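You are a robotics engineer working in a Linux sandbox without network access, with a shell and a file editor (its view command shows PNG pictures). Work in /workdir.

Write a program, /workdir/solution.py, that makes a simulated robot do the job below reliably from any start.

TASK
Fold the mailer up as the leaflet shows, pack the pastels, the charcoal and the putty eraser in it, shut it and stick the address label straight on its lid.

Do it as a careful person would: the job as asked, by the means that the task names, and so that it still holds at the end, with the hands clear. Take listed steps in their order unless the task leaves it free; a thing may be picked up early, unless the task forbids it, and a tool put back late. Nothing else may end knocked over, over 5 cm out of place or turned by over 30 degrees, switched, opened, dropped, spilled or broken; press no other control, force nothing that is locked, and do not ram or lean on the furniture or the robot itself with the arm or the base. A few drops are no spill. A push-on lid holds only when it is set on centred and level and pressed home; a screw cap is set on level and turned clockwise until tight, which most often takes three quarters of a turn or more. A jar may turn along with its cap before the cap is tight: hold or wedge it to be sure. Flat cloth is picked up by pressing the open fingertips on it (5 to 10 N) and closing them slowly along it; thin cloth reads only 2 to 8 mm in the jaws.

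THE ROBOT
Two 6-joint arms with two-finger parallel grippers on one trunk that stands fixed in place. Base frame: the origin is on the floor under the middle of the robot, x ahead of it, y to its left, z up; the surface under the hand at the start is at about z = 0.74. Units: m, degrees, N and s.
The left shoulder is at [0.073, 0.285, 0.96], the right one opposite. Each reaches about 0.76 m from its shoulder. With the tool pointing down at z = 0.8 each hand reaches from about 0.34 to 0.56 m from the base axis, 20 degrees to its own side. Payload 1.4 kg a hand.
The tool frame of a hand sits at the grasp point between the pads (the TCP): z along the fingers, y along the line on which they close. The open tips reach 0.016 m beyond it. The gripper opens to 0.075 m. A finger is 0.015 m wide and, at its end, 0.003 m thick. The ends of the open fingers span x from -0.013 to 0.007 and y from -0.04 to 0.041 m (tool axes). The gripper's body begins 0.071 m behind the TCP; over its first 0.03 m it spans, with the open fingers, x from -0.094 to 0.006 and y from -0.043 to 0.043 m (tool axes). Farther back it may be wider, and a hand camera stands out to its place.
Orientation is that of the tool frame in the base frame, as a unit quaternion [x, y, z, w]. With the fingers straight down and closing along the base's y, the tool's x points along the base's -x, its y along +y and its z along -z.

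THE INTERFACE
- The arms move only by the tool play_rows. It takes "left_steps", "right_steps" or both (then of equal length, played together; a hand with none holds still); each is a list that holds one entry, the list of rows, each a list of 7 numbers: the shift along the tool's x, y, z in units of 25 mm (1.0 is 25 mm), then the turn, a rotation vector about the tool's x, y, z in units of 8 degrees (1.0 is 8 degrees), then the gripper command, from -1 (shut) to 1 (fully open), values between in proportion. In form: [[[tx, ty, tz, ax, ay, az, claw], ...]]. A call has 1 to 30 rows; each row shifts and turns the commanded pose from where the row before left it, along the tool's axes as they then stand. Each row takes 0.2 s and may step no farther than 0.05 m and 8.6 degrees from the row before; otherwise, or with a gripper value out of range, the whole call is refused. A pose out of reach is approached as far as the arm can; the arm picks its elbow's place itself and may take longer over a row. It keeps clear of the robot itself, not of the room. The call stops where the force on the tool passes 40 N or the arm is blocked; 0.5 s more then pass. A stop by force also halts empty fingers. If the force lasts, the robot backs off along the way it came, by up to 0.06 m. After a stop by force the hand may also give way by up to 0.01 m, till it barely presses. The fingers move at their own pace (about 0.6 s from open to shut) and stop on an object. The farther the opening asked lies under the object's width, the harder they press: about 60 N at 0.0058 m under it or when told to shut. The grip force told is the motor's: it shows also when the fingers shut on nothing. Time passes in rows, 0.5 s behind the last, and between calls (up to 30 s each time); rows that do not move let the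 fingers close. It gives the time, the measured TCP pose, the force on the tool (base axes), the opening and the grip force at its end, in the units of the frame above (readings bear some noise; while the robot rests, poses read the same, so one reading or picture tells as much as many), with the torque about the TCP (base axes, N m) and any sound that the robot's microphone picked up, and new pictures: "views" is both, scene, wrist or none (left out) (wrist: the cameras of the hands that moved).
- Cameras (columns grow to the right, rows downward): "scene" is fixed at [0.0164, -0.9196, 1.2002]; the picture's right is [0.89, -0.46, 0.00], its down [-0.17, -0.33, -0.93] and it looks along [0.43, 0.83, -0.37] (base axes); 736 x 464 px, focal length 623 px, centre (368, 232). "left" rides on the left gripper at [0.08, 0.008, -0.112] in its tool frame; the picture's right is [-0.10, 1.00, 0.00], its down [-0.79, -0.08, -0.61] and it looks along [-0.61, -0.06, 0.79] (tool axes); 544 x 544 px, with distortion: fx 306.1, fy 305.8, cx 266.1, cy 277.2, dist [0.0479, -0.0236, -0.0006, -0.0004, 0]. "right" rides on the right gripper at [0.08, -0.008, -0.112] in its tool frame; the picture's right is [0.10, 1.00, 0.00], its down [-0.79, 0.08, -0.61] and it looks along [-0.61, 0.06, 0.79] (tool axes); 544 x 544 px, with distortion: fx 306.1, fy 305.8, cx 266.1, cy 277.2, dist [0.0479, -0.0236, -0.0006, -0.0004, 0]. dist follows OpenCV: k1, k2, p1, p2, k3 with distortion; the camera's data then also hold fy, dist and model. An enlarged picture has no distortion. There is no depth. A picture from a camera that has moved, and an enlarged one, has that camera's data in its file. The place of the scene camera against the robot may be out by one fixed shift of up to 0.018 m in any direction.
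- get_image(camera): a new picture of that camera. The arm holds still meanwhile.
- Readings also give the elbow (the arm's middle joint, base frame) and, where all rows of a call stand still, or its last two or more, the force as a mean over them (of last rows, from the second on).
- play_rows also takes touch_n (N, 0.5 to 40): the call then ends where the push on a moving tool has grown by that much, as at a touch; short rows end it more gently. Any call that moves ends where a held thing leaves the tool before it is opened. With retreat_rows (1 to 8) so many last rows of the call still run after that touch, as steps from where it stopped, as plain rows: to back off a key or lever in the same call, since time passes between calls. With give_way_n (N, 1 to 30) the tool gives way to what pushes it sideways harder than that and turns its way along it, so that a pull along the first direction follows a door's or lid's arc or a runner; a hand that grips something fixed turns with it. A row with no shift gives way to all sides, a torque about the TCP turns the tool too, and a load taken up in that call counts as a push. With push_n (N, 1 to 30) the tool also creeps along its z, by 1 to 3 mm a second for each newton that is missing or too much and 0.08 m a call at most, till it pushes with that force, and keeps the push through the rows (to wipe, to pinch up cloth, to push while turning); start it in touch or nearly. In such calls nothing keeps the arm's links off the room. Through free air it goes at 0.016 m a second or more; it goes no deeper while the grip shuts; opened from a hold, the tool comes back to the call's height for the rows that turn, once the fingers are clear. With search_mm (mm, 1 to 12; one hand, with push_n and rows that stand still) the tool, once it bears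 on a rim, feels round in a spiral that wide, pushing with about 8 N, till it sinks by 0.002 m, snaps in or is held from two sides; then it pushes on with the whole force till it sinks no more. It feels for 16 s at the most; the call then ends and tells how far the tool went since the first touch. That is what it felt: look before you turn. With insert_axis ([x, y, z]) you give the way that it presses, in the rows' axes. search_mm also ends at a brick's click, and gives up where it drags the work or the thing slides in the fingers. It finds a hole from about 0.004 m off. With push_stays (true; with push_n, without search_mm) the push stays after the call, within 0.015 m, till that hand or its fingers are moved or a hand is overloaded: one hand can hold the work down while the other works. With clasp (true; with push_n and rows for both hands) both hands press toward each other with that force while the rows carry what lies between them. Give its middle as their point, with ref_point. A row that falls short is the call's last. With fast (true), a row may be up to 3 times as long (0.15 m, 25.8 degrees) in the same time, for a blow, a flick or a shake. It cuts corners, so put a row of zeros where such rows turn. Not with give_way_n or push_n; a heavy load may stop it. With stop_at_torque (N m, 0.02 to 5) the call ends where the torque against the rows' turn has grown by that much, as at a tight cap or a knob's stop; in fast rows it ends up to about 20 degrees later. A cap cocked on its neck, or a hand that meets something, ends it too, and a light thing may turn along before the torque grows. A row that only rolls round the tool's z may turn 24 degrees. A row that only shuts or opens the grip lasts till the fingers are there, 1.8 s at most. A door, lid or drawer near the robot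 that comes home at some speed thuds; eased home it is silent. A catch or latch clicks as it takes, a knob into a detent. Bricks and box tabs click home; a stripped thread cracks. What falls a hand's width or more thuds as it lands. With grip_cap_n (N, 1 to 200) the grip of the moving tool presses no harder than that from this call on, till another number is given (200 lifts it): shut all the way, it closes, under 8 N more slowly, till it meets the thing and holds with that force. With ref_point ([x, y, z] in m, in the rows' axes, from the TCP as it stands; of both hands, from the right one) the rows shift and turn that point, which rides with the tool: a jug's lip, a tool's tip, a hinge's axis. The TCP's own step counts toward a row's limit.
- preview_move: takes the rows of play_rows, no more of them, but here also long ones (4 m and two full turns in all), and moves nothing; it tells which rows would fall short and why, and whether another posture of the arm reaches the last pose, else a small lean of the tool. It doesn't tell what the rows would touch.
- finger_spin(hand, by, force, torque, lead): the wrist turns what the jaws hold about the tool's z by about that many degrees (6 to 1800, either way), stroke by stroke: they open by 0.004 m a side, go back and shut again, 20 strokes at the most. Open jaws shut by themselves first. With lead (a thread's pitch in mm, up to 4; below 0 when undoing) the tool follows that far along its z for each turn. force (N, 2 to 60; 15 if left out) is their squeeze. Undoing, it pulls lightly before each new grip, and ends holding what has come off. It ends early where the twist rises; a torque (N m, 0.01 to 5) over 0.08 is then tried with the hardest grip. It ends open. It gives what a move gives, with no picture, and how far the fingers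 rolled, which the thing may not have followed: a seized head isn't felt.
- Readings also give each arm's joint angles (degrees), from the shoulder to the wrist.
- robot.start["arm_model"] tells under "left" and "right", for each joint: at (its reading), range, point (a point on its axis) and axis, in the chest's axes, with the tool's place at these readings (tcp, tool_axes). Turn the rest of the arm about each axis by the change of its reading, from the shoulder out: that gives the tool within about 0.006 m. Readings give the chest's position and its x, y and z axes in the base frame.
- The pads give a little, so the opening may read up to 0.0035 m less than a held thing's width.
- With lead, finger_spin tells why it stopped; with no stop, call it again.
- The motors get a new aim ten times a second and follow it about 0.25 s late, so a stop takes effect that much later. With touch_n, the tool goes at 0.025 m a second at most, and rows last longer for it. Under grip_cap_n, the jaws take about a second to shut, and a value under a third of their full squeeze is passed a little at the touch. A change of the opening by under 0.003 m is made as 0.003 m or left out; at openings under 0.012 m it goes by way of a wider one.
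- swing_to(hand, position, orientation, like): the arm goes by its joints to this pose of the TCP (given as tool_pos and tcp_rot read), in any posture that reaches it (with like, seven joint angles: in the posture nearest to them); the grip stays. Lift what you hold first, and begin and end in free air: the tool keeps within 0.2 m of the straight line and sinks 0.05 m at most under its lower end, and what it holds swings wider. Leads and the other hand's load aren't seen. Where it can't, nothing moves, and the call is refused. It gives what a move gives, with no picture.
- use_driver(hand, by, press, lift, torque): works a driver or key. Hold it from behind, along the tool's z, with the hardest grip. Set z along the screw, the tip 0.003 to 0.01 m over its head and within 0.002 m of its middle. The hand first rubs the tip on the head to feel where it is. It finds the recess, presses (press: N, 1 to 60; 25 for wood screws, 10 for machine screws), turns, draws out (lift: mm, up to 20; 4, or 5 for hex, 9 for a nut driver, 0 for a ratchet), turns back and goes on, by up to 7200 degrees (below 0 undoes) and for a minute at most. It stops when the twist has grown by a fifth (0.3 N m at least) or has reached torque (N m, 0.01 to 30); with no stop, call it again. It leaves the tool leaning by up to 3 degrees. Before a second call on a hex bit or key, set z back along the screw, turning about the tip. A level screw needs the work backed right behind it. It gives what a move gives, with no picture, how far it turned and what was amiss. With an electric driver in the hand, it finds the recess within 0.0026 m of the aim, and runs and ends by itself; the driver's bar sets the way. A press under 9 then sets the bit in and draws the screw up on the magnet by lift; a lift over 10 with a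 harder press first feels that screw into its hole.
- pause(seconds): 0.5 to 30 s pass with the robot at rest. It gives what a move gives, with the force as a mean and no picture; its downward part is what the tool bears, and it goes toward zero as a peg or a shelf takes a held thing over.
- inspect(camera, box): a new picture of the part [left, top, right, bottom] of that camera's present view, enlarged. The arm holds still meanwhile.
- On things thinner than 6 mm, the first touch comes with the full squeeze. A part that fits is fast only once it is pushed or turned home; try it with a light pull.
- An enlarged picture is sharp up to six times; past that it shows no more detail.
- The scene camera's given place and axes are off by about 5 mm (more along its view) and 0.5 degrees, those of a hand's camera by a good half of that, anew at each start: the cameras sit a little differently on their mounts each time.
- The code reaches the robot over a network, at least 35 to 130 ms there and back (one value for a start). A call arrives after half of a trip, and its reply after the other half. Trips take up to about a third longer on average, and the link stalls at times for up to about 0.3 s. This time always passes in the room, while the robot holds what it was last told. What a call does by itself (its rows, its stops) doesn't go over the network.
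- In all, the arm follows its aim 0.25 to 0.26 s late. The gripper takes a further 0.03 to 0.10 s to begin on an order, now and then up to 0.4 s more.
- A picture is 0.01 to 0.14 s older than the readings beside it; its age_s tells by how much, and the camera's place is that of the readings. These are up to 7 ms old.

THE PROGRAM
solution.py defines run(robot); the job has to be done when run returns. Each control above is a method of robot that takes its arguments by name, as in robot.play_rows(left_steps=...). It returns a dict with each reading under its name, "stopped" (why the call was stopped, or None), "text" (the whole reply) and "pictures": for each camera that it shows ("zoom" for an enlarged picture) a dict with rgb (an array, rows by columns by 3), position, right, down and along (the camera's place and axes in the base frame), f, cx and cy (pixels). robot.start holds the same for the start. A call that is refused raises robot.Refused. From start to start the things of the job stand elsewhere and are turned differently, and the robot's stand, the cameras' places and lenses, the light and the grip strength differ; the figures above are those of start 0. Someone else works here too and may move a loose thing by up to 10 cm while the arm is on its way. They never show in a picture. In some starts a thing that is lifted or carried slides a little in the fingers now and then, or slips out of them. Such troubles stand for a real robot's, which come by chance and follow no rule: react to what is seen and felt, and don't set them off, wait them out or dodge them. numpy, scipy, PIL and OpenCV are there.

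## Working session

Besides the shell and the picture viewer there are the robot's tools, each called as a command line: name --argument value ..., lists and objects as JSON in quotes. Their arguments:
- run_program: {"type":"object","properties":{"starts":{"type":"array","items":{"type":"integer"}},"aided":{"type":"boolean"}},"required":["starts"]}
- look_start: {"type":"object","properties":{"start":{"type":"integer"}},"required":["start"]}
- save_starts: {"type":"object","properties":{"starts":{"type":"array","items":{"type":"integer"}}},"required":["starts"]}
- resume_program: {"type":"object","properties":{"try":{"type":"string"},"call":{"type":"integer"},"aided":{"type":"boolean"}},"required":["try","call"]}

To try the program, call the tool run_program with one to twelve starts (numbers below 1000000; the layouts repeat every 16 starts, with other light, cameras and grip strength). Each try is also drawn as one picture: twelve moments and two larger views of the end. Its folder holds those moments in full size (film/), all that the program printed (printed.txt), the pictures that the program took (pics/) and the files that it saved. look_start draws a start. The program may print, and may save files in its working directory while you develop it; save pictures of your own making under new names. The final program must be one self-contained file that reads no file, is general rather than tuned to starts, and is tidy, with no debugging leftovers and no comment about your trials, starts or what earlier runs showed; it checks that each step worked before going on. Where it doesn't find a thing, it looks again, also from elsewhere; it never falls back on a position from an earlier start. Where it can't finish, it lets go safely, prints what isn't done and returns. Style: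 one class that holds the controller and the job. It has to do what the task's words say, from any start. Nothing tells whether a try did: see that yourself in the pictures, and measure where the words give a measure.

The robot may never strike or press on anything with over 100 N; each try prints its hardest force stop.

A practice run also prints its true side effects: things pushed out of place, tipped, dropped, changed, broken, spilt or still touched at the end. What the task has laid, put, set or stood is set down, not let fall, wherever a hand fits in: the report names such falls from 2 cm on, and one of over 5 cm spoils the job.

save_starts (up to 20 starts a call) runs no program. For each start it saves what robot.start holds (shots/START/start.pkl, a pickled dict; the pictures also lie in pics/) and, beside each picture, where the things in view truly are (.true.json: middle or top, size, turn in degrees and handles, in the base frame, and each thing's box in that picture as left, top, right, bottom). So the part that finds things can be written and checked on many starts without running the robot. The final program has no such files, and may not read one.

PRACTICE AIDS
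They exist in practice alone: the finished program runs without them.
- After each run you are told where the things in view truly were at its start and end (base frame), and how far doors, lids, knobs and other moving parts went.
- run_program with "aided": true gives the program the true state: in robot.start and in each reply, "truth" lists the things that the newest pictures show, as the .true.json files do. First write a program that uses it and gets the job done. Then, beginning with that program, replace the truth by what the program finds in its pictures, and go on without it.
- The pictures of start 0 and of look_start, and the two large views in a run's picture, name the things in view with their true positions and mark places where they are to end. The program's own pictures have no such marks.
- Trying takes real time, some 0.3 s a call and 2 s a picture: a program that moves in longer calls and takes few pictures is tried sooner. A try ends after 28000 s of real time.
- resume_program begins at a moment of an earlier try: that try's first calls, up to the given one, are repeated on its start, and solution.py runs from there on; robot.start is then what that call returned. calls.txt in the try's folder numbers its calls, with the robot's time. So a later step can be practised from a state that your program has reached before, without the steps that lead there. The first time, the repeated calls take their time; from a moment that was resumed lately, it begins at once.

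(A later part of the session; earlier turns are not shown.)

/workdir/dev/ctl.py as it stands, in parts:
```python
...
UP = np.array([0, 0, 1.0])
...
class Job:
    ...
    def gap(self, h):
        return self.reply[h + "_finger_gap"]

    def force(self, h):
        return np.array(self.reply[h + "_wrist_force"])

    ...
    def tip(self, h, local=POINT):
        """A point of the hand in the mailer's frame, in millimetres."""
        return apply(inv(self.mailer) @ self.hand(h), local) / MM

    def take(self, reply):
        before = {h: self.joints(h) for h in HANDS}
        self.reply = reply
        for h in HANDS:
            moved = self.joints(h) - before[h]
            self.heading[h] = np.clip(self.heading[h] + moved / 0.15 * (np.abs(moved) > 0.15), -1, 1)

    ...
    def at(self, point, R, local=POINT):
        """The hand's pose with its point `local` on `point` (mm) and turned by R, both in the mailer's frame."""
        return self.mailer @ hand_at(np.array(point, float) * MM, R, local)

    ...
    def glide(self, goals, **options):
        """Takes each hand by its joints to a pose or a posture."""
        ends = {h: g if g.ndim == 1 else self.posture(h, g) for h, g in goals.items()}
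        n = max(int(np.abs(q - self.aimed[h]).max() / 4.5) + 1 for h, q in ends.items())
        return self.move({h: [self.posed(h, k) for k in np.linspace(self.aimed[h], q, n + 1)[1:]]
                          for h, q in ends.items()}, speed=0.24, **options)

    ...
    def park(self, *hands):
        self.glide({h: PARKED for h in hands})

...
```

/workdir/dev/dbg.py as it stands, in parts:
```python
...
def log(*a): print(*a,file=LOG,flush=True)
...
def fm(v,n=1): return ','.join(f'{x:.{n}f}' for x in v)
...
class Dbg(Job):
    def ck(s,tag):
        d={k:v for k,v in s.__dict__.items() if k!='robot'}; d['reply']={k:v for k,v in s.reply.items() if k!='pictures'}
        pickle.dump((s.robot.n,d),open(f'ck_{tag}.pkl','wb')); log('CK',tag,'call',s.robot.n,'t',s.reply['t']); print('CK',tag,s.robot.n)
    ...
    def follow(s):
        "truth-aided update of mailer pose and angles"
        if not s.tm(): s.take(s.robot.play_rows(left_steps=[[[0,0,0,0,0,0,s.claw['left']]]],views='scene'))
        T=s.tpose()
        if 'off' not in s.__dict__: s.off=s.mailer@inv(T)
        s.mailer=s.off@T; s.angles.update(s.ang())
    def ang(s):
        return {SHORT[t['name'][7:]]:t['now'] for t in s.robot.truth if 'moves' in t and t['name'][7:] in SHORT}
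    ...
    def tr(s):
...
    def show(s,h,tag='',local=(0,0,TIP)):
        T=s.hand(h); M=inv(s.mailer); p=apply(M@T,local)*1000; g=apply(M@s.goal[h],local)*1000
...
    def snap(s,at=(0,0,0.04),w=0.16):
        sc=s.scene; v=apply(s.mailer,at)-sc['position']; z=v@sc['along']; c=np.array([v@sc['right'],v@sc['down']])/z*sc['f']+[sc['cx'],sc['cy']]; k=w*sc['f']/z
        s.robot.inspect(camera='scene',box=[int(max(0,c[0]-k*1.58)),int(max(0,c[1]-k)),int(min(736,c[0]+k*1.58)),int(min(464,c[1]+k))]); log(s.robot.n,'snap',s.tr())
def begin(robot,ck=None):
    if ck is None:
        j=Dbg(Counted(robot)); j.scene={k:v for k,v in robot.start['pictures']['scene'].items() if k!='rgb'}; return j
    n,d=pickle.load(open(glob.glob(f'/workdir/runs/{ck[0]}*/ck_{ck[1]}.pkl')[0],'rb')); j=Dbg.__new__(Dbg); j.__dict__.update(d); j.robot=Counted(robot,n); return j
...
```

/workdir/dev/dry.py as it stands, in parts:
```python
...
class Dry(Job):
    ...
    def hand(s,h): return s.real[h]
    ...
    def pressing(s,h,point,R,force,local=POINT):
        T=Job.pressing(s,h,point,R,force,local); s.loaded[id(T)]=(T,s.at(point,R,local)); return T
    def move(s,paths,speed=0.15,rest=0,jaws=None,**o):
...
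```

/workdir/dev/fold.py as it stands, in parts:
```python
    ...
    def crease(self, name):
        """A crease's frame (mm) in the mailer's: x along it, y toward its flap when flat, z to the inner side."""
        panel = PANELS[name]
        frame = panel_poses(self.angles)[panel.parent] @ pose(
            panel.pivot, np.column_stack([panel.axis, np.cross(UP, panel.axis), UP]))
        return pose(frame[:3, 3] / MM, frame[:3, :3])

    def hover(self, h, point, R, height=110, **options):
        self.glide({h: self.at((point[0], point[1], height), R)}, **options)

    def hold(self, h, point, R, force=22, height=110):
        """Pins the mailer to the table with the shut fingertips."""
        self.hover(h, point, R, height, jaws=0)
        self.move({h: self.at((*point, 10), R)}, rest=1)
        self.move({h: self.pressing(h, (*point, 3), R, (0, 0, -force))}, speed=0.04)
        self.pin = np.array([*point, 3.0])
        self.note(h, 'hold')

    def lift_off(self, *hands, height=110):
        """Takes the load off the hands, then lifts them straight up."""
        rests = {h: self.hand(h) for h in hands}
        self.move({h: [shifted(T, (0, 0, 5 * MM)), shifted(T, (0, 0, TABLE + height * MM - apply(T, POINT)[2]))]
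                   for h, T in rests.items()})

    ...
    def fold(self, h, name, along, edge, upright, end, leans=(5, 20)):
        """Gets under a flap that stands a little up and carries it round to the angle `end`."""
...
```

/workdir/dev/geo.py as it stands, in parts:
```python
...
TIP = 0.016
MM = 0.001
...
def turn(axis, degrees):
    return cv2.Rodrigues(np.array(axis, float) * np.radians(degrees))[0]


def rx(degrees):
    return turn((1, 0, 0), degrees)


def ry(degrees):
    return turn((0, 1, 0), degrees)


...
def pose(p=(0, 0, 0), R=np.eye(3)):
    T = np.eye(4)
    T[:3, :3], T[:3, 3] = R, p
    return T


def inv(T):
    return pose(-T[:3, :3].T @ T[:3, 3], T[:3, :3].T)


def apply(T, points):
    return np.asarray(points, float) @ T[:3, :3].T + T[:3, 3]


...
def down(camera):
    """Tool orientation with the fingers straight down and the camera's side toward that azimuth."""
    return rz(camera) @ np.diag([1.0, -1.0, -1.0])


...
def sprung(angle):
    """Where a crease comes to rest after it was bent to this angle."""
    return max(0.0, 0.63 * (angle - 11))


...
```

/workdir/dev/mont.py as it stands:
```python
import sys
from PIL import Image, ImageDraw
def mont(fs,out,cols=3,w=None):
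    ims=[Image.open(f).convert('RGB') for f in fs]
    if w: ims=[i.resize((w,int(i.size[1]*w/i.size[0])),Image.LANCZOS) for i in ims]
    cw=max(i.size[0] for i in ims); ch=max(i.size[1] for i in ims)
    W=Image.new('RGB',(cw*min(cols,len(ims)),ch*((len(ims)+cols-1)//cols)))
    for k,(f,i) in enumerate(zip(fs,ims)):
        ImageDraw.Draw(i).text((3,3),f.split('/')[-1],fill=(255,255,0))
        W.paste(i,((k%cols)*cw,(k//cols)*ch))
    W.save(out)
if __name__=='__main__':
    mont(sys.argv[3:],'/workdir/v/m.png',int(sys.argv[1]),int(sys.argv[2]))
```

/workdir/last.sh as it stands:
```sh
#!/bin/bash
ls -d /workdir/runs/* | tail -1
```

```bash
cd /workdir; cat dev/dbg.py dev/e.py; cat b.sh z.sh mk.sh
```

```text
import pickle, os, time, traceback, glob
np.set_printoptions(precision=3, suppress=True, linewidth=200)
LOG=open('log.txt','w')
def log(*a): print(*a,file=LOG,flush=True)
SHORT={'front wall':'front','back wall':'back','lid':'lid','tuck flap':'tuck'}
for _s,_t in(('left','L'),('right','R')):
    for _a,_b in(('front ear','fear'),('back ear','bear'),('outer wall','outer'),('wall top','top'),('inner wall','inner'),('lid wing','wing')): SHORT[f'{_s} {_a}']=_b+_t
def fm(v,n=1): return ','.join(f'{x:.{n}f}' for x in v)
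class Counted:
    def __init__(s,robot,n=0): s.r=robot; s.n=n; s.start=robot.start; s.Refused=robot.Refused; s.truth=robot.start.get('truth',[])
    def __getattr__(s,k):
        def f(**kw):
            s.n+=1
            r=getattr(s.r,k)(**kw)
            if 'truth' in r: s.truth=r['truth']
            if k!='preview_move':
                ex=[l for l in r['text'].split('\n') if not l.startswith(('left_','right_','chest','t:','left joints','right joints','taken')) and 'times; it has' not in l and 'stops so far' not in l and l.strip()]
                if ex or r['stopped']: log('   #',s.n,k,r['stopped'] or '',' | '.join(ex)[:260])
            return r
        return f
class Dbg(Job):
    def ck(s,tag):
        d={k:v for k,v in s.__dict__.items() if k!='robot'}; d['reply']={k:v for k,v in s.reply.items() if k!='pictures'}
        pickle.dump((s.robot.n,d),open(f'ck_{tag}.pkl','wb')); log('CK',tag,'call',s.robot.n,'t',s.reply['t']); print('CK',tag,s.robot.n)
    def note(s,h,tag,local=(0,0,TIP)): s.show(h,tag,local)
    def tpose(s):
        m=s.tm(); return flat_pose(m['centre'][0],m['centre'][1],m['yaw'])
    def follow(s):
        "truth-aided update of mailer pose and angles"
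        if not s.tm(): s.take(s.robot.play_rows(left_steps=[[[0,0,0,0,0,0,s.claw['left']]]],views='scene'))
        T=s.tpose()
        if 'off' not in s.__dict__: s.off=s.mailer@inv(T)
        s.mailer=s.off@T; s.angles.update(s.ang())
    def ang(s):
        return {SHORT[t['name'][7:]]:t['now'] for t in s.robot.truth if 'moves' in t and t['name'][7:] in SHORT}
    def tm(s):
        for t in s.robot.truth:
            if t['name']=='mailer': return t
    def mm(s,m):
        if not m: return ''
        t=f"M({m['centre'][0]},{m['centre'][1]},{m['centre'][2]},{m['yaw']},t{m['tilt']}) "
        if t==s.__dict__.get('_m'): return ''
        s._m=t; return t
    def tr(s):
        m=s.tm(); return s.mm(m)+' '.join(f'{k}={v:.0f}' for k,v in sorted(s.ang().items()) if abs(v)>0.4)
    def show(s,h,tag='',local=(0,0,TIP)):
        T=s.hand(h); M=inv(s.mailer); p=apply(M@T,local)*1000; g=apply(M@s.goal[h],local)*1000
        log(s.robot.n,tag,h[0],'p',fm(p),'d',fm(g-p,0),'F',fm(M[:3,:3]@s.force(h),0),s.tr())
    def snap(s,at=(0,0,0.04),w=0.16):
        sc=s.scene; v=apply(s.mailer,at)-sc['position']; z=v@sc['along']; c=np.array([v@sc['right'],v@sc['down']])/z*sc['f']+[sc['cx'],sc['cy']]; k=w*sc['f']/z
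        s.robot.inspect(camera='scene',box=[int(max(0,c[0]-k*1.58)),int(max(0,c[1]-k)),int(min(736,c[0]+k*1.58)),int(min(464,c[1]+k))]); log(s.robot.n,'snap',s.tr())
def begin(robot,ck=None):
    if ck is None:
        j=Dbg(Counted(robot)); j.scene={k:v for k,v in robot.start['pictures']['scene'].items() if k!='rgb'}; return j
    n,d=pickle.load(open(glob.glob(f'/workdir/runs/{ck[0]}*/ck_{ck[1]}.pkl')[0],'rb')); j=Dbg.__new__(Dbg); j.__dict__.update(d); j.robot=Counted(robot,n); return j
def run(robot):
    try: exp(robot)
    except Exception: log(traceback.format_exc()); print(traceback.format_exc()[-400:])
def ori(az,tx=0,ty=0):
    "mailer-frame orientation: camera side toward azimuth az, then top leaned by tx toward +x, ty toward +y"
    z=-unit([np.tan(np.radians(tx)),np.tan(np.radians(ty)),1]); ax=np.cross((0,0,-1),z); n=np.linalg.norm(ax)
    R=aim((0,0,-1),(np.cos(np.radians(az)),np.sin(np.radians(az)),0))
    return (turn(ax/n,np.degrees(np.arcsin(n))) if n>1e-9 else np.eye(3))@R
def wz(j,h,local=POINT,w=50):
    c=apply(inv(j.mount[h]),local); u,v=c[:2]/c[2]*306+(266,277)
    j.robot.inspect(camera=h,box=[int(max(0,u-w)),int(max(0,v-w)),int(min(544,u+w)),int(min(544,v+w))])
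def cheat(j):
    m=j.tm(); j.mailer=flat_pose(m['centre'][0],m['centre'][1],m['yaw'])
def cs(t): return np.cos(np.radians(t)),np.sin(np.radians(t))
def refind(j,h):
    v=j.look(h); T,H,share=fit_blank(v,j.mailer); T=v.T@T; j.mailer=flat_pose(T[0,3],T[1,3],yaw_of(T)); log('refind %.2f'%share,fm(T[:3,3]*1000),'%.1f'%yaw_of(T),j.tr())
def exp(robot):
    j=begin(robot,('027_start13','held')); h='left'; j.robot.truth=robot.start['truth']
    C=j.crease('front'); axis,out=C[:3,0],C[:3,1]
    for side,fw,N,D,grow,angs in((0,0,8,10,0,range(2,12,1)),(0,0,4,10,0,range(2,12,1)),(0,6,8,10,0,range(3,46,3)),(0,8,8,10,0.6,range(4,50,4))):
        j.follow(); R=turn(axis,fw)@ry(-side)@down(180); foot=apply(C,(38,72.3,-1.5))
        j.move({h:[j.at(foot+8*out+20*UP,R),j.at(foot+6*out+6*UP,R)]},rest=1)
        j.move({h:j.pressing(h,foot+6*out,R,-D*UP)},speed=0.03); a=j.tip(h)
        j.move({h:j.pressing(h,foot,R,-N*out-D*UP)},speed=0.06); log((side,fw,N,D,grow),'push',fm(j.tip(h)),j.ang()['front'])
        res=[]
        for angle in angs:
            flap=C@pose(R=rx(angle)); point=apply(flap,(38,72.3,-1.5)); force=flap[:3,:3]@(0,-N,crease_moment('front',angle)/0.07)+2*UP
            j.move({h:j.pressing(h,point,turn(axis,grow*angle)@R,force)},speed=0.08); t=j.ang()['front']
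            T=inv(j.mailer)@j.hand(h); l=apply(inv(C@pose(R=rx(t))),j.tip(h))
            res.append('%.1f(%.1f,%.1f,L%.0f,F%.0f)'%(t,l[1],l[2],np.degrees(np.arcsin(-T[1,2])),(j.mailer[:3,:3].T@j.force(h))[1]))
            if l[1]<62: break
        log('  ',*res)
        j.move({h:j.at(point+12*out+10*UP,R)})
        if j.ang()['front']>3: break
    log('rest',j.ang()['front'])
./mk.sh dev/geo.py dev/ctl.py dev/fold.py dev/dbg.py dev/e.py
#!/bin/bash
cd /workdir; D=$(./last.sh); echo $D; cat $D/log.txt; F=$(ls $D/pics/*zoom.png 2>/dev/null); [ -n "$F" ] && python3 dev/mont.py ${1:-2} ${2:-600} $F
#!/bin/bash
cd /workdir; cat "$@" > solution.py; python3 -m py_compile solution.py && echo built
```

```bash
cd /workdir; cat dev/sim.py dev/dry.py dev/t1.py; ls runs | tail -30; ls v | head -50; cat start0/pics/000_scene.true.json 2>/dev/null | head -c 3000
```

```text
"offline tools: clearance + drawing"
exec(open('/workdir/dev/geo.py').read())
import pickle,glob,json
from scipy.spatial import ConvexHull,cKDTree
np.set_printoptions(precision=3,suppress=True,linewidth=200)
_s=pickle.load(open('/workdir/shots/13/start.pkl','rb'))
CH={h:make_chain(_s['arm_model'][h],np.array(_s['chest position'])) for h in HANDS}
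Q0={h:np.array(_s[h+'_joint angles'])[JOINTS] for h in HANDS}
ERR=ERROR_MEAN
def rx(a): return turn((1,0,0),a)
def ry(a): return turn((0,1,0),a)
def ori(az,tx=0,ty=0):
    z=-unit([np.tan(np.radians(tx)),np.tan(np.radians(ty)),1]); ax=np.cross((0,0,-1),z); n=np.linalg.norm(ax)
    R=aim((0,0,-1),(np.cos(np.radians(az)),np.sin(np.radians(az)),0))
    return (turn(ax/n,np.degrees(np.arcsin(n))) if n>1e-9 else np.eye(3))@R
def surf(h,step=0.004):
    H=ConvexHull(h); out=[]
    for t in H.simplices:
        a,b,c=h[t]; n=int(max(np.linalg.norm(a-b),np.linalg.norm(a-c),np.linalg.norm(b-c))/step)+1
        u,v=np.meshgrid(np.arange(n+1)/n,np.arange(n+1)/n); k=u+v<=1+1e-9
        out.append(a+u[k][:,None]*(b-a)+v[k][:,None]*(c-a))
    p=np.vstack(out); _,i=np.unique(np.round(p/step*1.5),axis=0,return_index=True); return p[i]
def box(x,y,z): return np.array([(a,b,c) for a in x for b in y for c in z])*MM
def cyl(c,r,z): return np.array([(c+r*np.cos(a),r*np.sin(a),k) for a in np.arange(12)*np.pi/6 for k in z])*MM
FING=[np.array(h)*MM for h in([(7,0,16),(7,2,16),(-7.5,0,16),(-7.5,2,16),(7,6,-13),(-27,0,-13),(-20,5,-13),(7,0,-13)],
  [(7,6,-13),(7,0,-13),(-27,0,-13),(-20,5,-13),(7,16,-42),(7,0,-42),(-52,0,-42),(-48,12,-42)],
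  [(7,16,-42),(7,0,-42),(-52,0,-42),(-48,12,-42),(7,26,-62),(7,27,-78),(7,0,-78),(-92,0,-62),(-92,0,-72),(-92,22,-72)])]
BODY=[box((-82,-5),(-43,43),(-71,-92)),cyl(-44,30,(-90,-195)),box((-20,80),(-7,7),(-121,-135)),box((72,104),(-20,20),(-107,-139))]
def hulls(gap): return [(h+(0,gap/2,0))*(1,s,1) for h in FING for s in(1,-1)]+BODY
_F=np.vstack([surf(h) for h in FING]); _B=np.vstack([surf(h,0.006) for h in BODY])
def cloud(gap): return np.vstack([(_F+(0,gap/2,0))*(1,s,1) for s in(1,-1)]+[_B])
def ik(h,T,q=None):
    if q is not None:
        r=inverse(CH[h],ERR,T,q)
        if r[1]>0: return r
    return any_inverse(CH[h],ERR,T)
def spheres(h,T,q):
    Tn,P,A=forward(CH[h],q); P=apply(T@inv(Tn),P); w=apply(T,(-0.044,0,-0.166))
    S=[(P[3]+u*(w-P[3]),0.047) for u in(0,0.5,1)]+[(P[2]+u*(P[3]-P[2]),0.038) for u in np.linspace(0,1,10)]
    return np.array([s[0] for s in S]),np.array([s[1] for s in S])
def between(TL,gL,TR,gR,qL=None,qR=None):
    a,b=apply(TL,cloud(gL)[::2]),apply(TR,cloud(gR)[::2]); ta,tb=cKDTree(a),cKDTree(b); d=ta.query(b,distance_upper_bound=0.04)[0].min()
    if qL is not None:
        (ca,ra),(cb,rb)=spheres('left',TL,qL),spheres('right',TR,qR)
        d=min(d,(tb.query(ca)[0]-ra).min(),(ta.query(cb)[0]-rb).min(),(np.linalg.norm(ca[:,None]-cb,axis=2)-ra[:,None]-rb).min())
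    return d
def to_panels(T,gap,angles,skip=(),q=None,h=None,M=None):
    "T in mailer frame; least distance to each panel (mid-plane distance minus half card)"
    pts=apply(T,cloud(gap)); rad=np.zeros(len(pts))
    if q is not None:
        c,r=spheres(h,M@T,q); pts=np.vstack([pts,apply(inv(M),c)]); rad=np.r_[rad,r]
    out={'table':(pts[:,2]-rad).min()}
    for n,P in panel_poses(angles).items():
        if n in skip: continue
        l=apply(inv(P),pts); dz=np.abs(l[:,2]-CARD/2); k=dz-rad<0.04
        if not k.any(): continue
        sh=PANELS[n].shape; xy=l[k,:2]; a,b=sh,np.roll(sh,-1,0); e=b-a
        t=np.clip(((xy[:,None]-a)*e).sum(2)/((e*e).sum(1)+1e-12),0,1); d=np.linalg.norm(xy[:,None]-a-t[...,None]*e,axis=2).min(1)
        d[inside(sh,xy)]=0; out[n]=(np.hypot(d,dz[k])-rad[k]).min()-CARD/2
    return out
def platform(T,gap):
    p=apply(T,cloud(gap)); return np.hypot(np.maximum(p[:,0]-0.15,0),np.maximum(p[:,2]-0.825,0)).min()
def draw(items,angles,size=420,views=((0,90),(0,0),(90,0)),centre=(0,0.02,0.08),span=0.5):
    "items: (T in mailer frame,gap,colour). views: (azimuth, elevation) orthographic"
    ims=[]
    for az,el in views:
        R=rx(el-90)@rz(-az); im=np.full((size,size,3),255,'u1'); polys=[]
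        f=lambda p:((apply(pose(R=R),np.asarray(p)-centre)[:,:2]*(1,-1)/span+0.5)*size).astype('i4')
        dep=lambda p:(R@np.mean(p,0))[2]
        for n,P in panel_poses(angles).items():
            p=apply(P,np.c_[PANELS[n].shape,np.full(len(PANELS[n].shape),CARD/2)]); polys.append((dep(p),f(p),(0,170,170)))
        for T,gap,col in items:
            for hh in hulls(gap): p=apply(T,hh); polys.append((dep(p),cv2.convexHull(f(p))[:,0],col))
        for _,p,col in sorted(polys,key=lambda a:a[0]):
            o=im.copy(); cv2.fillPoly(o,[p],col); im=cv2.addWeighted(o,0.45,im,0.55,0); cv2.polylines(im,[p],True,tuple(c//2 for c in col),1,cv2.LINE_AA)
        ims.append(im)
    return np.hstack(ims)
def save(im,name='/workdir/v/m.png'): cv2.imwrite(name,im[...,::-1])
POSES=np.load('/workdir/dev/poses.npy')
"offline dry run: reach + clearances. usage: from dry import *"
exec(open('/workdir/dev/sim.py').read())
import sys
def log(*a): pass
exec(''.join(open('/workdir/dev/'+f).read() for f in ('ctl.py','fold.py')))
class Dry(Job):
    def __init__(s,x0,y0,yaw=-90):
        s.real={h:np.eye(4) for h in HANDS}; Job.__init__(s,SimpleNamespace(start=_s)); s.mailer=flat_pose(x0,y0,yaw); s.gaps={h:0.075 for h in HANDS}; s.real={}; s.rec=[]; s.loaded={}
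        for h in HANDS: s.aimed[h]=PARKED.copy(); s.goal[h]=s.real[h]=s.posed(h,PARKED)
        s.reply=dict(s.reply,stopped=None,text='')
    def note(s,*a): pass
    def hand(s,h): return s.real[h]
    def gap(s,h): return s.gaps[h]
    def pressing(s,h,point,R,force,local=POINT):
        T=Job.pressing(s,h,point,R,force,local); s.loaded[id(T)]=(T,s.at(point,R,local)); return T
    def move(s,paths,speed=0.15,rest=0,jaws=None,**o):
        paths={h:[p] if isinstance(p,np.ndarray) else list(p) for h,p in paths.items()}; n=max(map(len,paths.values()))
        f=sys._getframe(1); names=[]
        while f and f.f_code.co_name not in('<module>','trial'): names.append(f'{f.f_code.co_name}:{f.f_lineno}' if not names or names[-1].startswith(('glide','hover')) else f.f_code.co_name); f=f.f_back
        tag='<'.join(k for k in names if not k.startswith(('glide','hover','<')))
        for i in range(n):
            A=dict(s.real); G=dict(s.goal); B={}
            for h,p in paths.items():
                T=p[min(i,len(p)-1)]; B[h]=s.loaded[id(T)][1] if id(T) in s.loaded else s.real[h] if T is s.goal[h] else T; s.goal[h]=T
                if jaws is not None: s.gaps[h]=(jaws[h] if isinstance(jaws,dict) else jaws)*MM
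            m=max(1,int(max(max(np.linalg.norm(untwist(inv(A[h])@B[h])[:3])/0.03,np.linalg.norm(untwist(inv(A[h])@B[h])[3:])/0.2) for h in B)+0.5))
            for k in range(1,m+1):
                mg={}
                for h in B:
                    s.real[h]=blend(A[h],B[h],k/m); s.aimed[h],mg[h]=inverse(s.chain[h],s.errors[h],blend(G[h],s.goal[h],k/m),s.aimed[h])
                s.rec.append((tag,dict(s.real),dict(s.gaps),dict(s.aimed),mg,s.mailer,dict(s.angles)))
        return True
def report(j,lim=dict(margin=6,hands=20,body=25,card=3),skip={}):
    worst={}
    def put(k,tag,v,extra=''):
        if v<lim[k] and ((k,tag) not in worst or v<worst[k,tag][0]): worst[k,tag]=(v,extra)
    for tag,T,g,q,mg,M,ang in j.rec:
        for h in mg:
            put('margin',tag,mg[h],h[0]+str(np.round(q[h]).astype(int))); put('body',tag,1000*platform(T[h],g[h]),h[0])
            for n,d in to_panels(inv(M)@T[h],g[h],ang,q=q[h],h=h,M=M,skip=[n for n,P in panel_poses(ang).items() if P[2,2]>0.99 or any(k in tag and n.startswith(v) for k,v in skip.items())]).items():
                if n!='table': put('card',tag,1000*d,h[0]+' '+n)
        if np.linalg.norm(T['left'][:3,3]-T['right'][:3,3])<0.33: put('hands',tag,1000*between(T['left'],g['left'],T['right'],g['right'],q['left'],q['right']))
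    for (k,tag),(v,e) in worst.items(): print(f'   {k} {v:.0f} {tag} {e}')
def trial(fn,places,**kw):
    for p in places:
        j=Dry(*p); print(p)
        try: fn(j)
        except Unfinished as e:
            import traceback; print('   FAIL',e,[f'{f.name}:{f.lineno}' for f in traceback.extract_tb(e.__traceback__)[2:-2]])
        report(j,**kw)
    return j
exec(open('/workdir/dev/dry.py').read())
def f(j):
    j.front_wall(); j.park('right'); j.mailer=flat_pose(max(0.33,j.mailer[0,3]-0.08),j.mailer[1,3],-90); j.back_ear('left'); j.park(*HANDS); j.back_ear('right')
trial(f,[(0.37,0.14),(0.44,-0.01)],skip={'fold':('front','fear','bear'),'pry':('front','bear')})
003_start11
004_start11
005_start11
005_start15
005_start6
006_start7
007_start13
008_start13
009_start13
010_start13
011_start13
012_start13
013_start13
014_start13
015_start13
016_start13
017_start13
018_start13
019_start13
020_start1
020_start13
020_start7
021_start13
022_start13
023_start13
024_start13
025_start13
026_start13
027_start13
028_start13
leaf.png
m.png
scenes0.png
scenes1.png
```

View /workdir/start0/pics/000_scene.png

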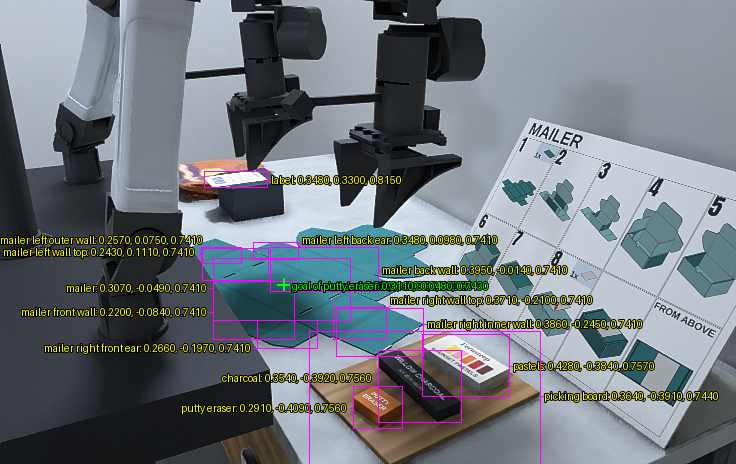

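View /workdir/v/leaf.png

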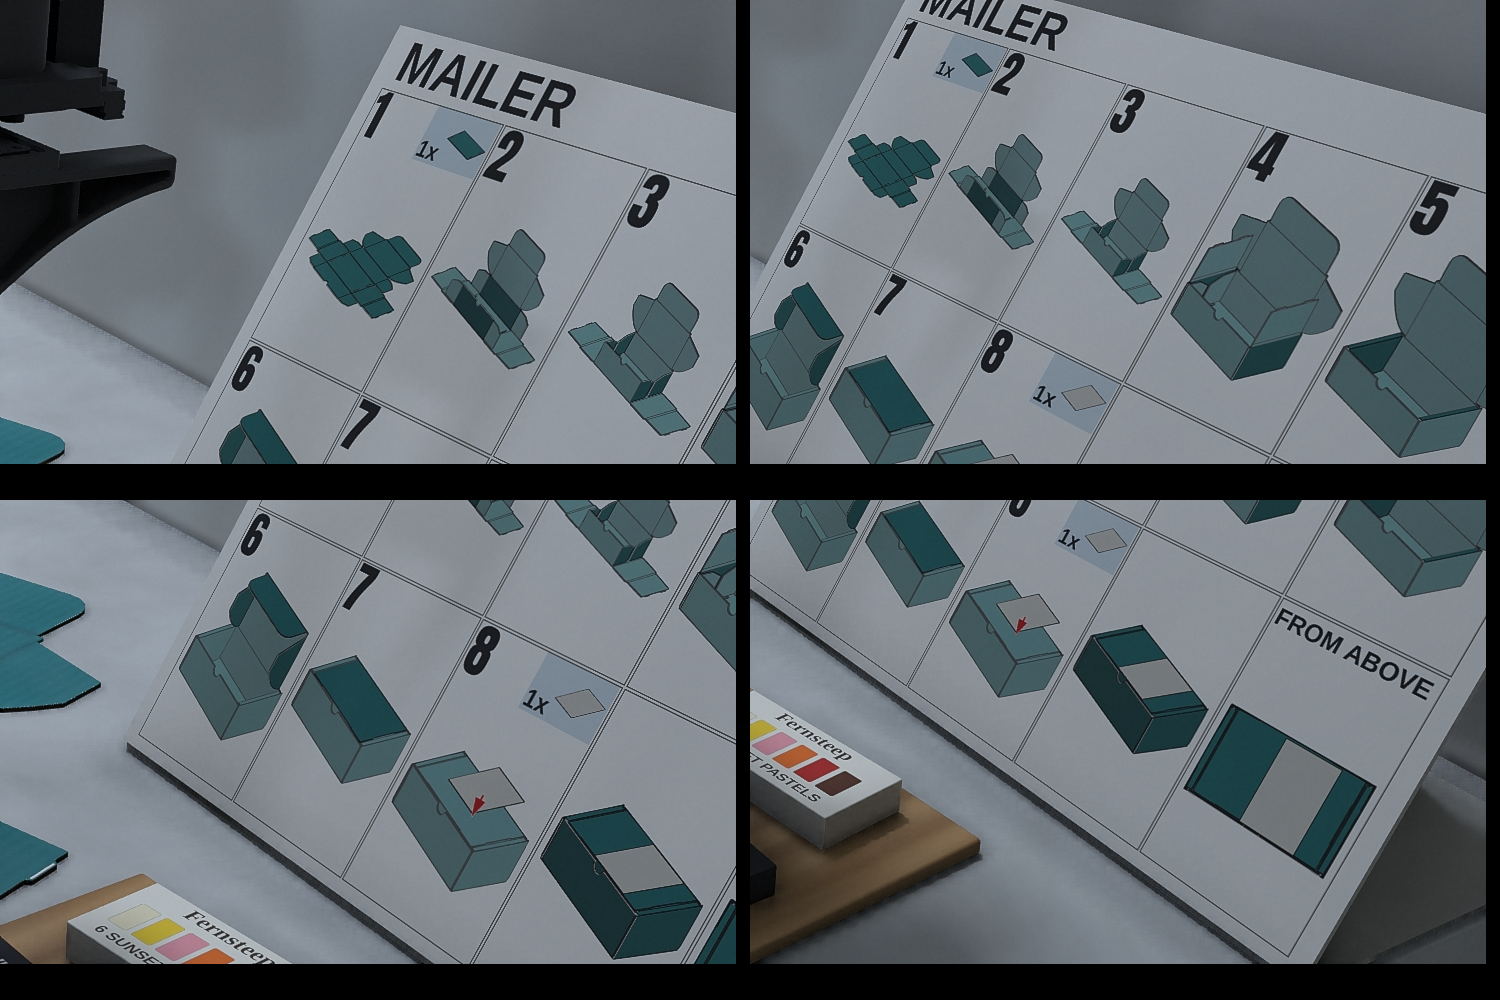

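```bash
cd /workdir; python3 - <<'E'
import json,glob
f=glob.glob('shots/13/*scene*.true.json')+glob.glob('pics/*13*true.json')
print(f[:3])
d=json.load(open(f[0]))
for t in (d if isinstance(d,list) else d.get('things',d)):
    t={k:v for k,v in t.items() if k!='box'}
    print(str(t)[:330])
E
cat dev/lay.py | head -12
```

```text
[]
exec(open('/workdir/dev/sim.py').read())
LAY=[]
for s in range(16):
    T={}
    for f in glob.glob(f'/workdir/shots/{s}/pics/*.true.json'):
        d=json.load(open(f)); d=d if isinstance(d,list) else d['things']
        for t in d: T[t['name']]=t
    LAY.append(T)
def rect(t): return (np.array([(-1,-1),(1,-1),(1,1),(-1,1)])*t['size'][:2]/2)@rz(t['yaw'])[:2,:2].T+t['centre'][:2]
def pd(pts,sh):
    a,b=sh,np.roll(sh,-1,0); e=b-a; t=np.clip(((pts[:,None]-a)*e).sum(2)/(e*e).sum(1),0,1); d=np.linalg.norm(pts[:,None]-a-t[...,None]*e,axis=2).min(1); d[inside(sh,pts)]*=-1; return d.min()
if __name__=='__main__':Traceback (most recent call last):
  File "<stdin>", line 4, in <module>
IndexError: list index out of range
```

```bash
cd /workdir
cat > dev/e.py <<'E'
def roll_up(j,h,name,along,edge,R0,rise,gap=74,squeeze=8,press=24):
    C=j.crease(name); axis,out=C[:3,0],C[:3,1]
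    s=np.sign(R0[:,1]@out); A=np.array([0,s*gap/2*MM,TIP]); B=A*(1,-1,1)
    foot=apply(C,(along,edge,-1.5)); R=turn(axis,-9)@R0
    j.glide({h:j.at(foot+6*out+90*UP,R,A)},jaws=gap)
    j.move({h:j.at(foot+6*out+7*UP,R,A)},rest=1)
    j.move({h:j.pressing(h,foot+6*out,R,-5*UP,A)},speed=0.03); j.show(h,'down',A)
    j.move({h:j.pressing(h,foot-out,R,-3*out-5*UP,A)},speed=0.03); j.show(h,'slid',A)
    a=apply(inv(C),j.tip(h,A)); foot=apply(C,(along,min(a[1],edge),-1.5)); R=turn(axis,-2.3)@R0
    j.move({h:j.pressing(h,foot-gap/2*out+1.5*UP,R,-press*UP)},speed=0.03); j.show(h,'press A',A); j.show(h,'press B',B)
    j.move({h:j.goal[h]},jaws=gap-12,grip_cap_n=squeeze,rest=6); log('gap',j.gap(h),j.reply[h+'_finger_force']); j.show(h,'squeezed',A)
    g=j.gap(h); B=np.array([0,-s*g/2,TIP]); A=B*(1,-1,1); b=j.tip(h,B); b[2]=3
    for angle in list(range(6,rise,8))+[rise]:
        j.move({h:j.pressing(h,b,turn(axis,angle)@R,-press*0.8*UP,B)},speed=0.05)
        T=inv(j.mailer)@j.hand(h); log('  aim',angle,'hand %.1f'%np.degrees(np.arcsin(T[:3,2]@out)),'gap',j.gap(h),j.reply[h+'_finger_force'],'B',fm(j.tip(h,B)),j.tr())
    j.snap(apply(C,(along,30,20))*MM,0.09)
    Rr=turn(axis,sprung(rise))@R
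    j.move({h:j.pressing(h,b,Rr,-5*UP,B)},speed=0.05)
    j.move({h:j.goal[h]},jaws=75,grip_cap_n=200,rest=2)
    j.move({h:[j.at(b+8*UP+3*out,Rr,B),j.at(b+70*UP+10*out,Rr,B)]}); j.show(h,'off')
def exp(robot):
    j=begin(robot,('026_start13','placed')); j.robot.truth=robot.start['truth']; j.follow()
    roll_up(j,'left','front',32,70.3,down(180),32)
    j.follow(); j.ck('pried')
    j.park('left')
    j.hold("right", (30, 28), ry(25) @ down(-90)); R = ry(-15) @ down(180)
    j.hover('left',(-32,-150),R,jaws=0); j.follow()
    j.fold("left", "front", 32, 70.3, R, 155)
    j.lift_off('left'); j.park('left'); j.lift_off('right'); j.park('right'); j.snap(); j.ck('front')
E
./b.sh
```

```text
built
```

resume_program --try "026_start13" --call 35 --aided true

```text
start 13: the program ran to its end; ended at 145 s after 31 calls; force stops 0; side effects: none; picture: runs/029_start13/film.png
truly, at the start (base frame, m): mailer middle [0.376, 0.023, 0.741], turned -99.0 degrees; pastels middle [0.502, -0.299, 0.757], turned -73.0 degrees; mailer inside top [0.38, 0.023, 0.743], turned -99.0 degrees; charcoal middle [0.429, -0.317, 0.756], turned -79.0 degrees; putty eraser middle [0.369, -0.342, 0.756], turned -68.0 degrees; label middle [0.398, 0.38, 0.815], turned -90.0 degrees; mailer front wall middle [0.283, 0.038, 0.741], turned to 0.0 degrees (shut 90.0, open 0.0); mailer right inner wall middle [0.343, -0.185, 0.741], turned to 0.0 degrees (shut 90.0, open 0.0); mailer right wall top middle [0.349, -0.147, 0.741], turned to 0.0 degrees (shut 90.0, open 0.0); mailer left front ear middle [0.303, 0.158, 0.741], turned to -0.0 degrees (shut 90.0, open 0.0); mailer right outer wall middle [0.355, -0.109, 0.741], turned to -0.0 degrees (shut 90.0, open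 0.0); mailer right front ear middle [0.265, -0.082, 0.741], turned to -0.0 degrees (shut 90.0, open 0.0); picking board middle [0.439, -0.315, 0.744], turned -76.0 degrees; mailer left outer wall middle [0.397, 0.156, 0.741], turned to -0.0 degrees (shut 90.0, open 0.0); mailer right back ear middle [0.449, -0.111, 0.741], turned to 0.0 degrees (shut 90.0, open 0.0); mailer left wall top middle [0.403, 0.194, 0.741], turned to 0.0 degrees (shut 90.0, open 0.0)
truly, at the end (base frame, m): mailer middle [0.39, 0.038, 0.741], turned -98.0 degrees; pastels middle [0.502, -0.299, 0.757], turned -73.0 degrees; mailer inside top [0.394, 0.038, 0.743], turned -98.0 degrees; charcoal middle [0.429, -0.317, 0.756], turned -79.0 degrees; putty eraser middle [0.369, -0.342, 0.756], turned -68.0 degrees; label middle [0.398, 0.38, 0.815], turned -90.0 degrees; label feeder middle [0.424, 0.38, 0.777], turned -90.0 degrees; picking board middle [0.439, -0.315, 0.744], turned -76.0 degrees; mailer left front ear middle [0.335, 0.168, 0.773], turned to -11.8 degrees (shut 90.0, open 0.0); mailer left inner wall middle [0.421, 0.247, 0.742], turned to -0.0 degrees (shut 90.0, open 0.0); mailer left wall top middle [0.415, 0.209, 0.742], turned to 0.1 degrees (shut 90.0, open 0.0); mailer right inner wall middle [0.36, -0.171, 0.742], turned to -0.0 degrees (shut 90.0, open 0.0); mailer left outer wall middle [0.41, 0.171, 0.742], turned to 0.0 degrees (shut 90.0, open 0.0); mailer right wall top middle [0.366, -0.133, 0.742], turned to 0.1 degrees (shut 90.0, open 0.0); folded orange t-shirt middle [0.422, 0.585, 0.771], turned -89.0 degrees; mailer right front ear middle [0.3, -0.071, 0.773], turned to -11.8 degrees (shut 90.0, open 0.0)
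truly, parts that move: mailer front wall turns from 90 (shut) to 0 (open) degrees: 0 at the start, 0 to 146.9 on the way, 74 at the end; mailer right inner wall turns from 90 (shut) to 0 (open) degrees: 0 at the start, 0 to 0 on the way, -0 at the end; mailer right wall top turns from 90 (shut) to 0 (open) degrees: 0 at the start, 0 to 0.1 on the way, 0.1 at the end; mailer left front ear turns from 90 (shut) to 0 (open) degrees: -0 at the start, -23.6 to -0 on the way, -11.8 at the end; mailer right outer wall turns from 90 (shut) to 0 (open) degrees: -0 at the start, -0 to 0.2 on the way, 0 at the end; mailer right front ear turns from 90 (shut) to 0 (open) degrees: -0 at the start, -23.6 to -0 on the way, -11.8 at the end; mailer left outer wall turns from 90 (shut) to 0 (open) degrees: -0 at the start, -0 to -0 on the way, 0 at the end; mailer right back ear turns from 90 (shut) to 0 (open) degrees: 0 at the start, 0 to 0 on the way, 0 at the end
CK pried 50
CK front 66
```

```bash
cd /workdir; ./z.sh
```

```text
/workdir/runs/029_start13
38 down l p -31.6,-137.2,0.5 d 1,2,-2 F 1,-0,2 
39 slid l p -28.6,-122.3,1.1 d 0,5,-2 F -1,-3,2 M(0.385,0.036,0.742,-97.0,t0) 
40 press A l p -28.6,-122.7,-2.7 d 6,-4,-8 F 0,1,23 M(0.387,0.038,0.742,-97.0,t0) 
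40 press B l p -29.2,-48.8,0.3 d 7,-4,-10 F 0,1,23 
gap 0.0722 5.5
41 squeezed l p -28.6,-123.6,-2.7 d 6,-3,-8 F -0,-2,23 
  aim 6 hand 3.4 gap 0.0695 8.4 B -28.8,-51.0,0.2 M(0.387,0.038,0.741,-97.0,t0) front=5
  aim 14 hand 10.9 gap 0.0693 7.1 B -28.8,-50.3,0.3 front=13
  aim 22 hand 19.1 gap 0.069 5.3 B -28.6,-49.5,0.1 front=21
  aim 30 hand 27.3 gap 0.0657 14.8 B -28.1,-50.2,0.6 M(0.388,0.038,0.741,-97.0,t0) front=29
  aim 32 hand 29.3 gap 0.0655 6.0 B -28.1,-50.3,0.7 front=31
47 snap front=31
   # 48 play_rows stopped in row 3 (left hand): the held thing left the tool; the commanded pose is now the measured one stopped in row 3 (left hand): the held thing left the tool; the commanded pose is now the measured one
50 off l p -26.8,-95.8,76.2 d -2,-0,4 F -0,-0,-3 M(0.387,0.038,0.742,-97.0,t0) front=8
CK pried call 50 t 110.3
54 hold r p 41.8,22.5,-3.3 d 22,5,-23 F 2,-0,25 M(0.387,0.038,0.741,-97.0,t0) front=8
57 fold l p -27.1,-118.7,34.7 d 5,25,12 F 1,-0,-3 front=32
58 fold l p -25.0,-65.2,63.6 d 9,21,13 F -3,-7,1 M(0.39,0.038,0.741,-98.0,t0) front=82
59 fold l p -22.0,-17.4,53.7 d 1,7,3 F -2,-6,3 front=127
60 fold l p -22.7,-1.6,35.3 d -8,-8,-10 F -0,-9,21 fearL=-24 fearR=-24 front=147
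61 let go l p -27.9,-42.7,95.7 d -4,-3,0 F 1,4,-0 fearL=-12 fearR=-12 front=74
66 snap fearL=-12 fearR=-12
CK front call 66 t 145.0
```

```bash
cd /workdir
sed -n '/^def roll_up/,/^def exp/p' dev/e.py | sed '$d' > dev/roll1.py; ./z.sh >/dev/null; ls runs/029_start13/pics | tail
```

```text
064_zoom.json
064_zoom.png
087_zoom.json
087_zoom.png
```

View /workdir/v/m.png

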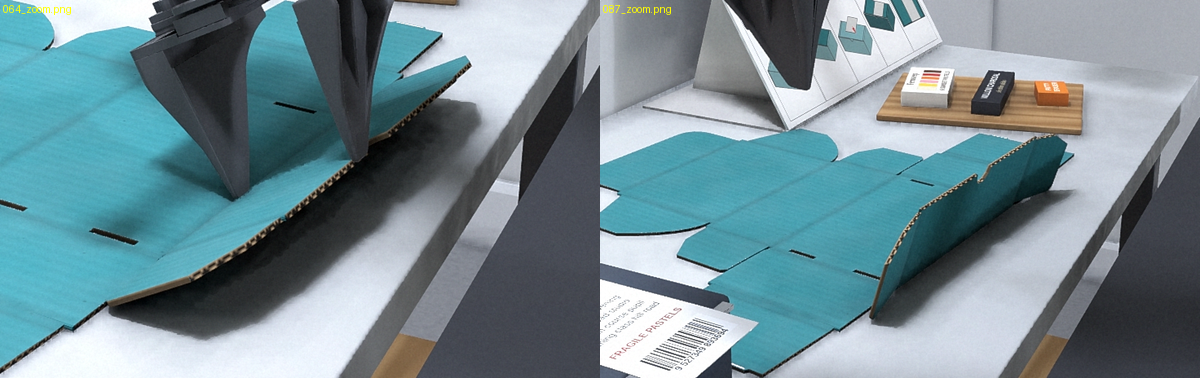

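```bash
cd /workdir; cat > dev/e.py <<'E'
def exp(robot):
    j=begin(robot,('029_start13','front')); j.robot.truth=robot.start['truth']; h='left'
    j.hover('left',(-32,-110),ry(-15)@down(180),jaws=0); j.follow()
    j.hold("right", (40, 40), ry(25) @ down(-90)); j.follow()
    C=j.crease('front'); R=rx(20)@ry(-15)@down(180)
    P=lambda a,r=58: apply(C@pose(R=rx(a)),(32,r,-3.5))
    j.move({h:j.at(P(55),R)})
    for end,wait in((100,0),(115,0),(115,20),(135,0),(135,20),(150,0),(150,0),(150,20),(165,0),(165,20)):
        path=[j.pressing(h,P(a),R,(C@pose(R=rx(a)))[:3,:3]@(0,0,max(0,(a-70)*0.12))) for a in np.linspace(65,end,6)]
        j.move({h:path},speed=0.1); a0=j.ang()['front']
        if wait: j.take(j.robot.pause(seconds=wait))
        a1=j.ang()['front']; e=j.ang().get('fearL'); F=j.force(h)
        j.move({h:[j.at(P(a),R) for a in np.linspace(end-15,55,5)]},speed=0.1); r0=j.ang()['front']
        j.take(j.robot.pause(seconds=10)); log(end,wait,'held',a0,a1,'ear',e,'F',fm(F,0),'rest',r0,j.ang()['front'],'ear',j.ang().get('fearL'))
E
./b.sh
```

```text
built
```

resume_program --try "029_start13" --call 66 --aided true

```text
start 13: the program ran to its end; ended at 387 s after 39 calls; force stops 0; side effects: kit mailer is still touched; picture: runs/030_start13/film.png
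truly, at the start (base frame, m): mailer middle [0.376, 0.023, 0.741], turned -99.0 degrees; pastels middle [0.502, -0.299, 0.757], turned -73.0 degrees; mailer inside top [0.38, 0.023, 0.743], turned -99.0 degrees; charcoal middle [0.429, -0.317, 0.756], turned -79.0 degrees; putty eraser middle [0.369, -0.342, 0.756], turned -68.0 degrees; label middle [0.398, 0.38, 0.815], turned -90.0 degrees; mailer front wall middle [0.283, 0.038, 0.741], turned to 0.0 degrees (shut 90.0, open 0.0); mailer right inner wall middle [0.343, -0.185, 0.741], turned to 0.0 degrees (shut 90.0, open 0.0); mailer right wall top middle [0.349, -0.147, 0.741], turned to 0.0 degrees (shut 90.0, open 0.0); mailer left front ear middle [0.303, 0.158, 0.741], turned to -0.0 degrees (shut 90.0, open 0.0); mailer right outer wall middle [0.355, -0.109, 0.741], turned to -0.0 degrees (shut 90.0, open 0.0); mailer right front ear middle [0.265, -0.082, 0.741], turned to -0.0 degrees (shut 90.0, open 0.0); picking board middle [0.439, -0.315, 0.744], turned -76.0 degrees; mailer left outer wall middle [0.397, 0.156, 0.741], turned to -0.0 degrees (shut 90.0, open 0.0); mailer right back ear middle [0.449, -0.111, 0.741], turned to 0.0 degrees (shut 90.0, open 0.0); mailer left wall top middle [0.403, 0.194, 0.741], turned to 0.0 degrees (shut 90.0, open 0.0)
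truly, at the end (base frame, m): mailer middle [0.391, 0.039, 0.741], turned -98.0 degrees; pastels middle [0.502, -0.299, 0.757], turned -73.0 degrees; mailer inside top [0.395, 0.038, 0.743], turned -98.0 degrees; charcoal middle [0.429, -0.317, 0.756], turned -79.0 degrees; putty eraser middle [0.369, -0.342, 0.756], turned -68.0 degrees; label middle [0.398, 0.38, 0.815], turned -90.0 degrees; mailer front wall middle [0.337, 0.047, 0.776], turned to 96.9 degrees (shut 90.0, open 0.0); mailer back wall middle [0.485, 0.025, 0.741], turned to 0.0 degrees (shut 90.0, open 0.0); mailer right back ear middle [0.466, -0.095, 0.742], turned to 0.0 degrees (shut 90.0, open 0.0); mailer left front ear middle [0.335, 0.162, 0.778], turned to -45.3 degrees (shut 90.0, open 0.0); mailer right outer wall middle [0.372, -0.094, 0.741], turned to 0.0 degrees (shut 90.0, open 0.0); mailer right wall top middle [0.366, -0.132, 0.742], turned to 0.1 degrees (shut 90.0, open 0.0); mailer right front ear middle [0.302, -0.063, 0.778], turned to -45.3 degrees (shut 90.0, open 0.0); mailer left outer wall middle [0.41, 0.172, 0.741], turned to -0.0 degrees (shut 90.0, open 0.0); mailer right inner wall middle [0.36, -0.17, 0.742], turned to -0.0 degrees (shut 90.0, open 0.0); mailer lid middle [0.577, 0.012, 0.741], turned to -0.0 degrees (shut 90.0, open 0.0)
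truly, parts that move: mailer front wall turns from 90 (shut) to 0 (open) degrees: 0 at the start, 0 to 161.7 on the way, 96.9 at the end; mailer right inner wall turns from 90 (shut) to 0 (open) degrees: 0 at the start, 0 to 0 on the way, -0 at the end; mailer right wall top turns from 90 (shut) to 0 (open) degrees: 0 at the start, 0 to 0.1 on the way, 0.1 at the end; mailer left front ear turns from 90 (shut) to 0 (open) degrees: -0 at the start, -78.9 to -0 on the way, -45.3 at the end; mailer right outer wall turns from 90 (shut) to 0 (open) degrees: -0 at the start, -0 to 0.2 on the way, 0 at the end; mailer right front ear turns from 90 (shut) to 0 (open) degrees: -0 at the start, -78.9 to -0 on the way, -45.3 at the end; mailer left outer wall turns from 90 (shut) to 0 (open) degrees: -0 at the start, -0 to -0 on the way, -0 at the end; mailer right back ear turns from 90 (shut) to 0 (open) degrees: 0 at the start, 0 to 0 on the way, 0 at the end
```

```bash
cd /workdir; ./z.sh
```

```text
/workdir/runs/030_start13
70 hold r p 49.8,37.6,-2.7 d 24,1,-24 F 4,-2,26 fearL=-12 fearR=-12 front=74
100 0 held 103.6 103.6 ear -11.8 F -4,2,0 rest 74.0 74.0 ear -11.8
115 0 held 117.1 117.1 ear -11.8 F -6,3,1 rest 74.0 74.0 ear -11.8
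115 20 held 117.0 117.1 ear -11.8 F -6,3,1 rest 74.0 74.0 ear -11.8
135 0 held 135.1 135.1 ear -11.8 F -4,1,3 rest 74.2 74.2 ear -11.8
135 20 held 134.2 134.4 ear -11.8 F -4,2,2 rest 74.2 74.2 ear -11.8
150 0 held 145.1 145.1 ear -21.0 F -8,4,10 rest 76.7 76.7 ear -11.8
150 0 held 144.6 144.6 ear -20.1 F -6,2,10 rest 78.5 78.5 ear -11.8
150 20 held 146.8 148.8 ear -35.5 F -5,1,9 rest 88.9 88.9 ear -17.8
165 0 held 155.5 155.5 ear -54.5 F -6,0,18 rest 90.6 90.6 ear -33.2
165 20 held 161.3 161.7 ear -78.9 F -8,4,19 rest 96.9 96.9 ear -45.3
```

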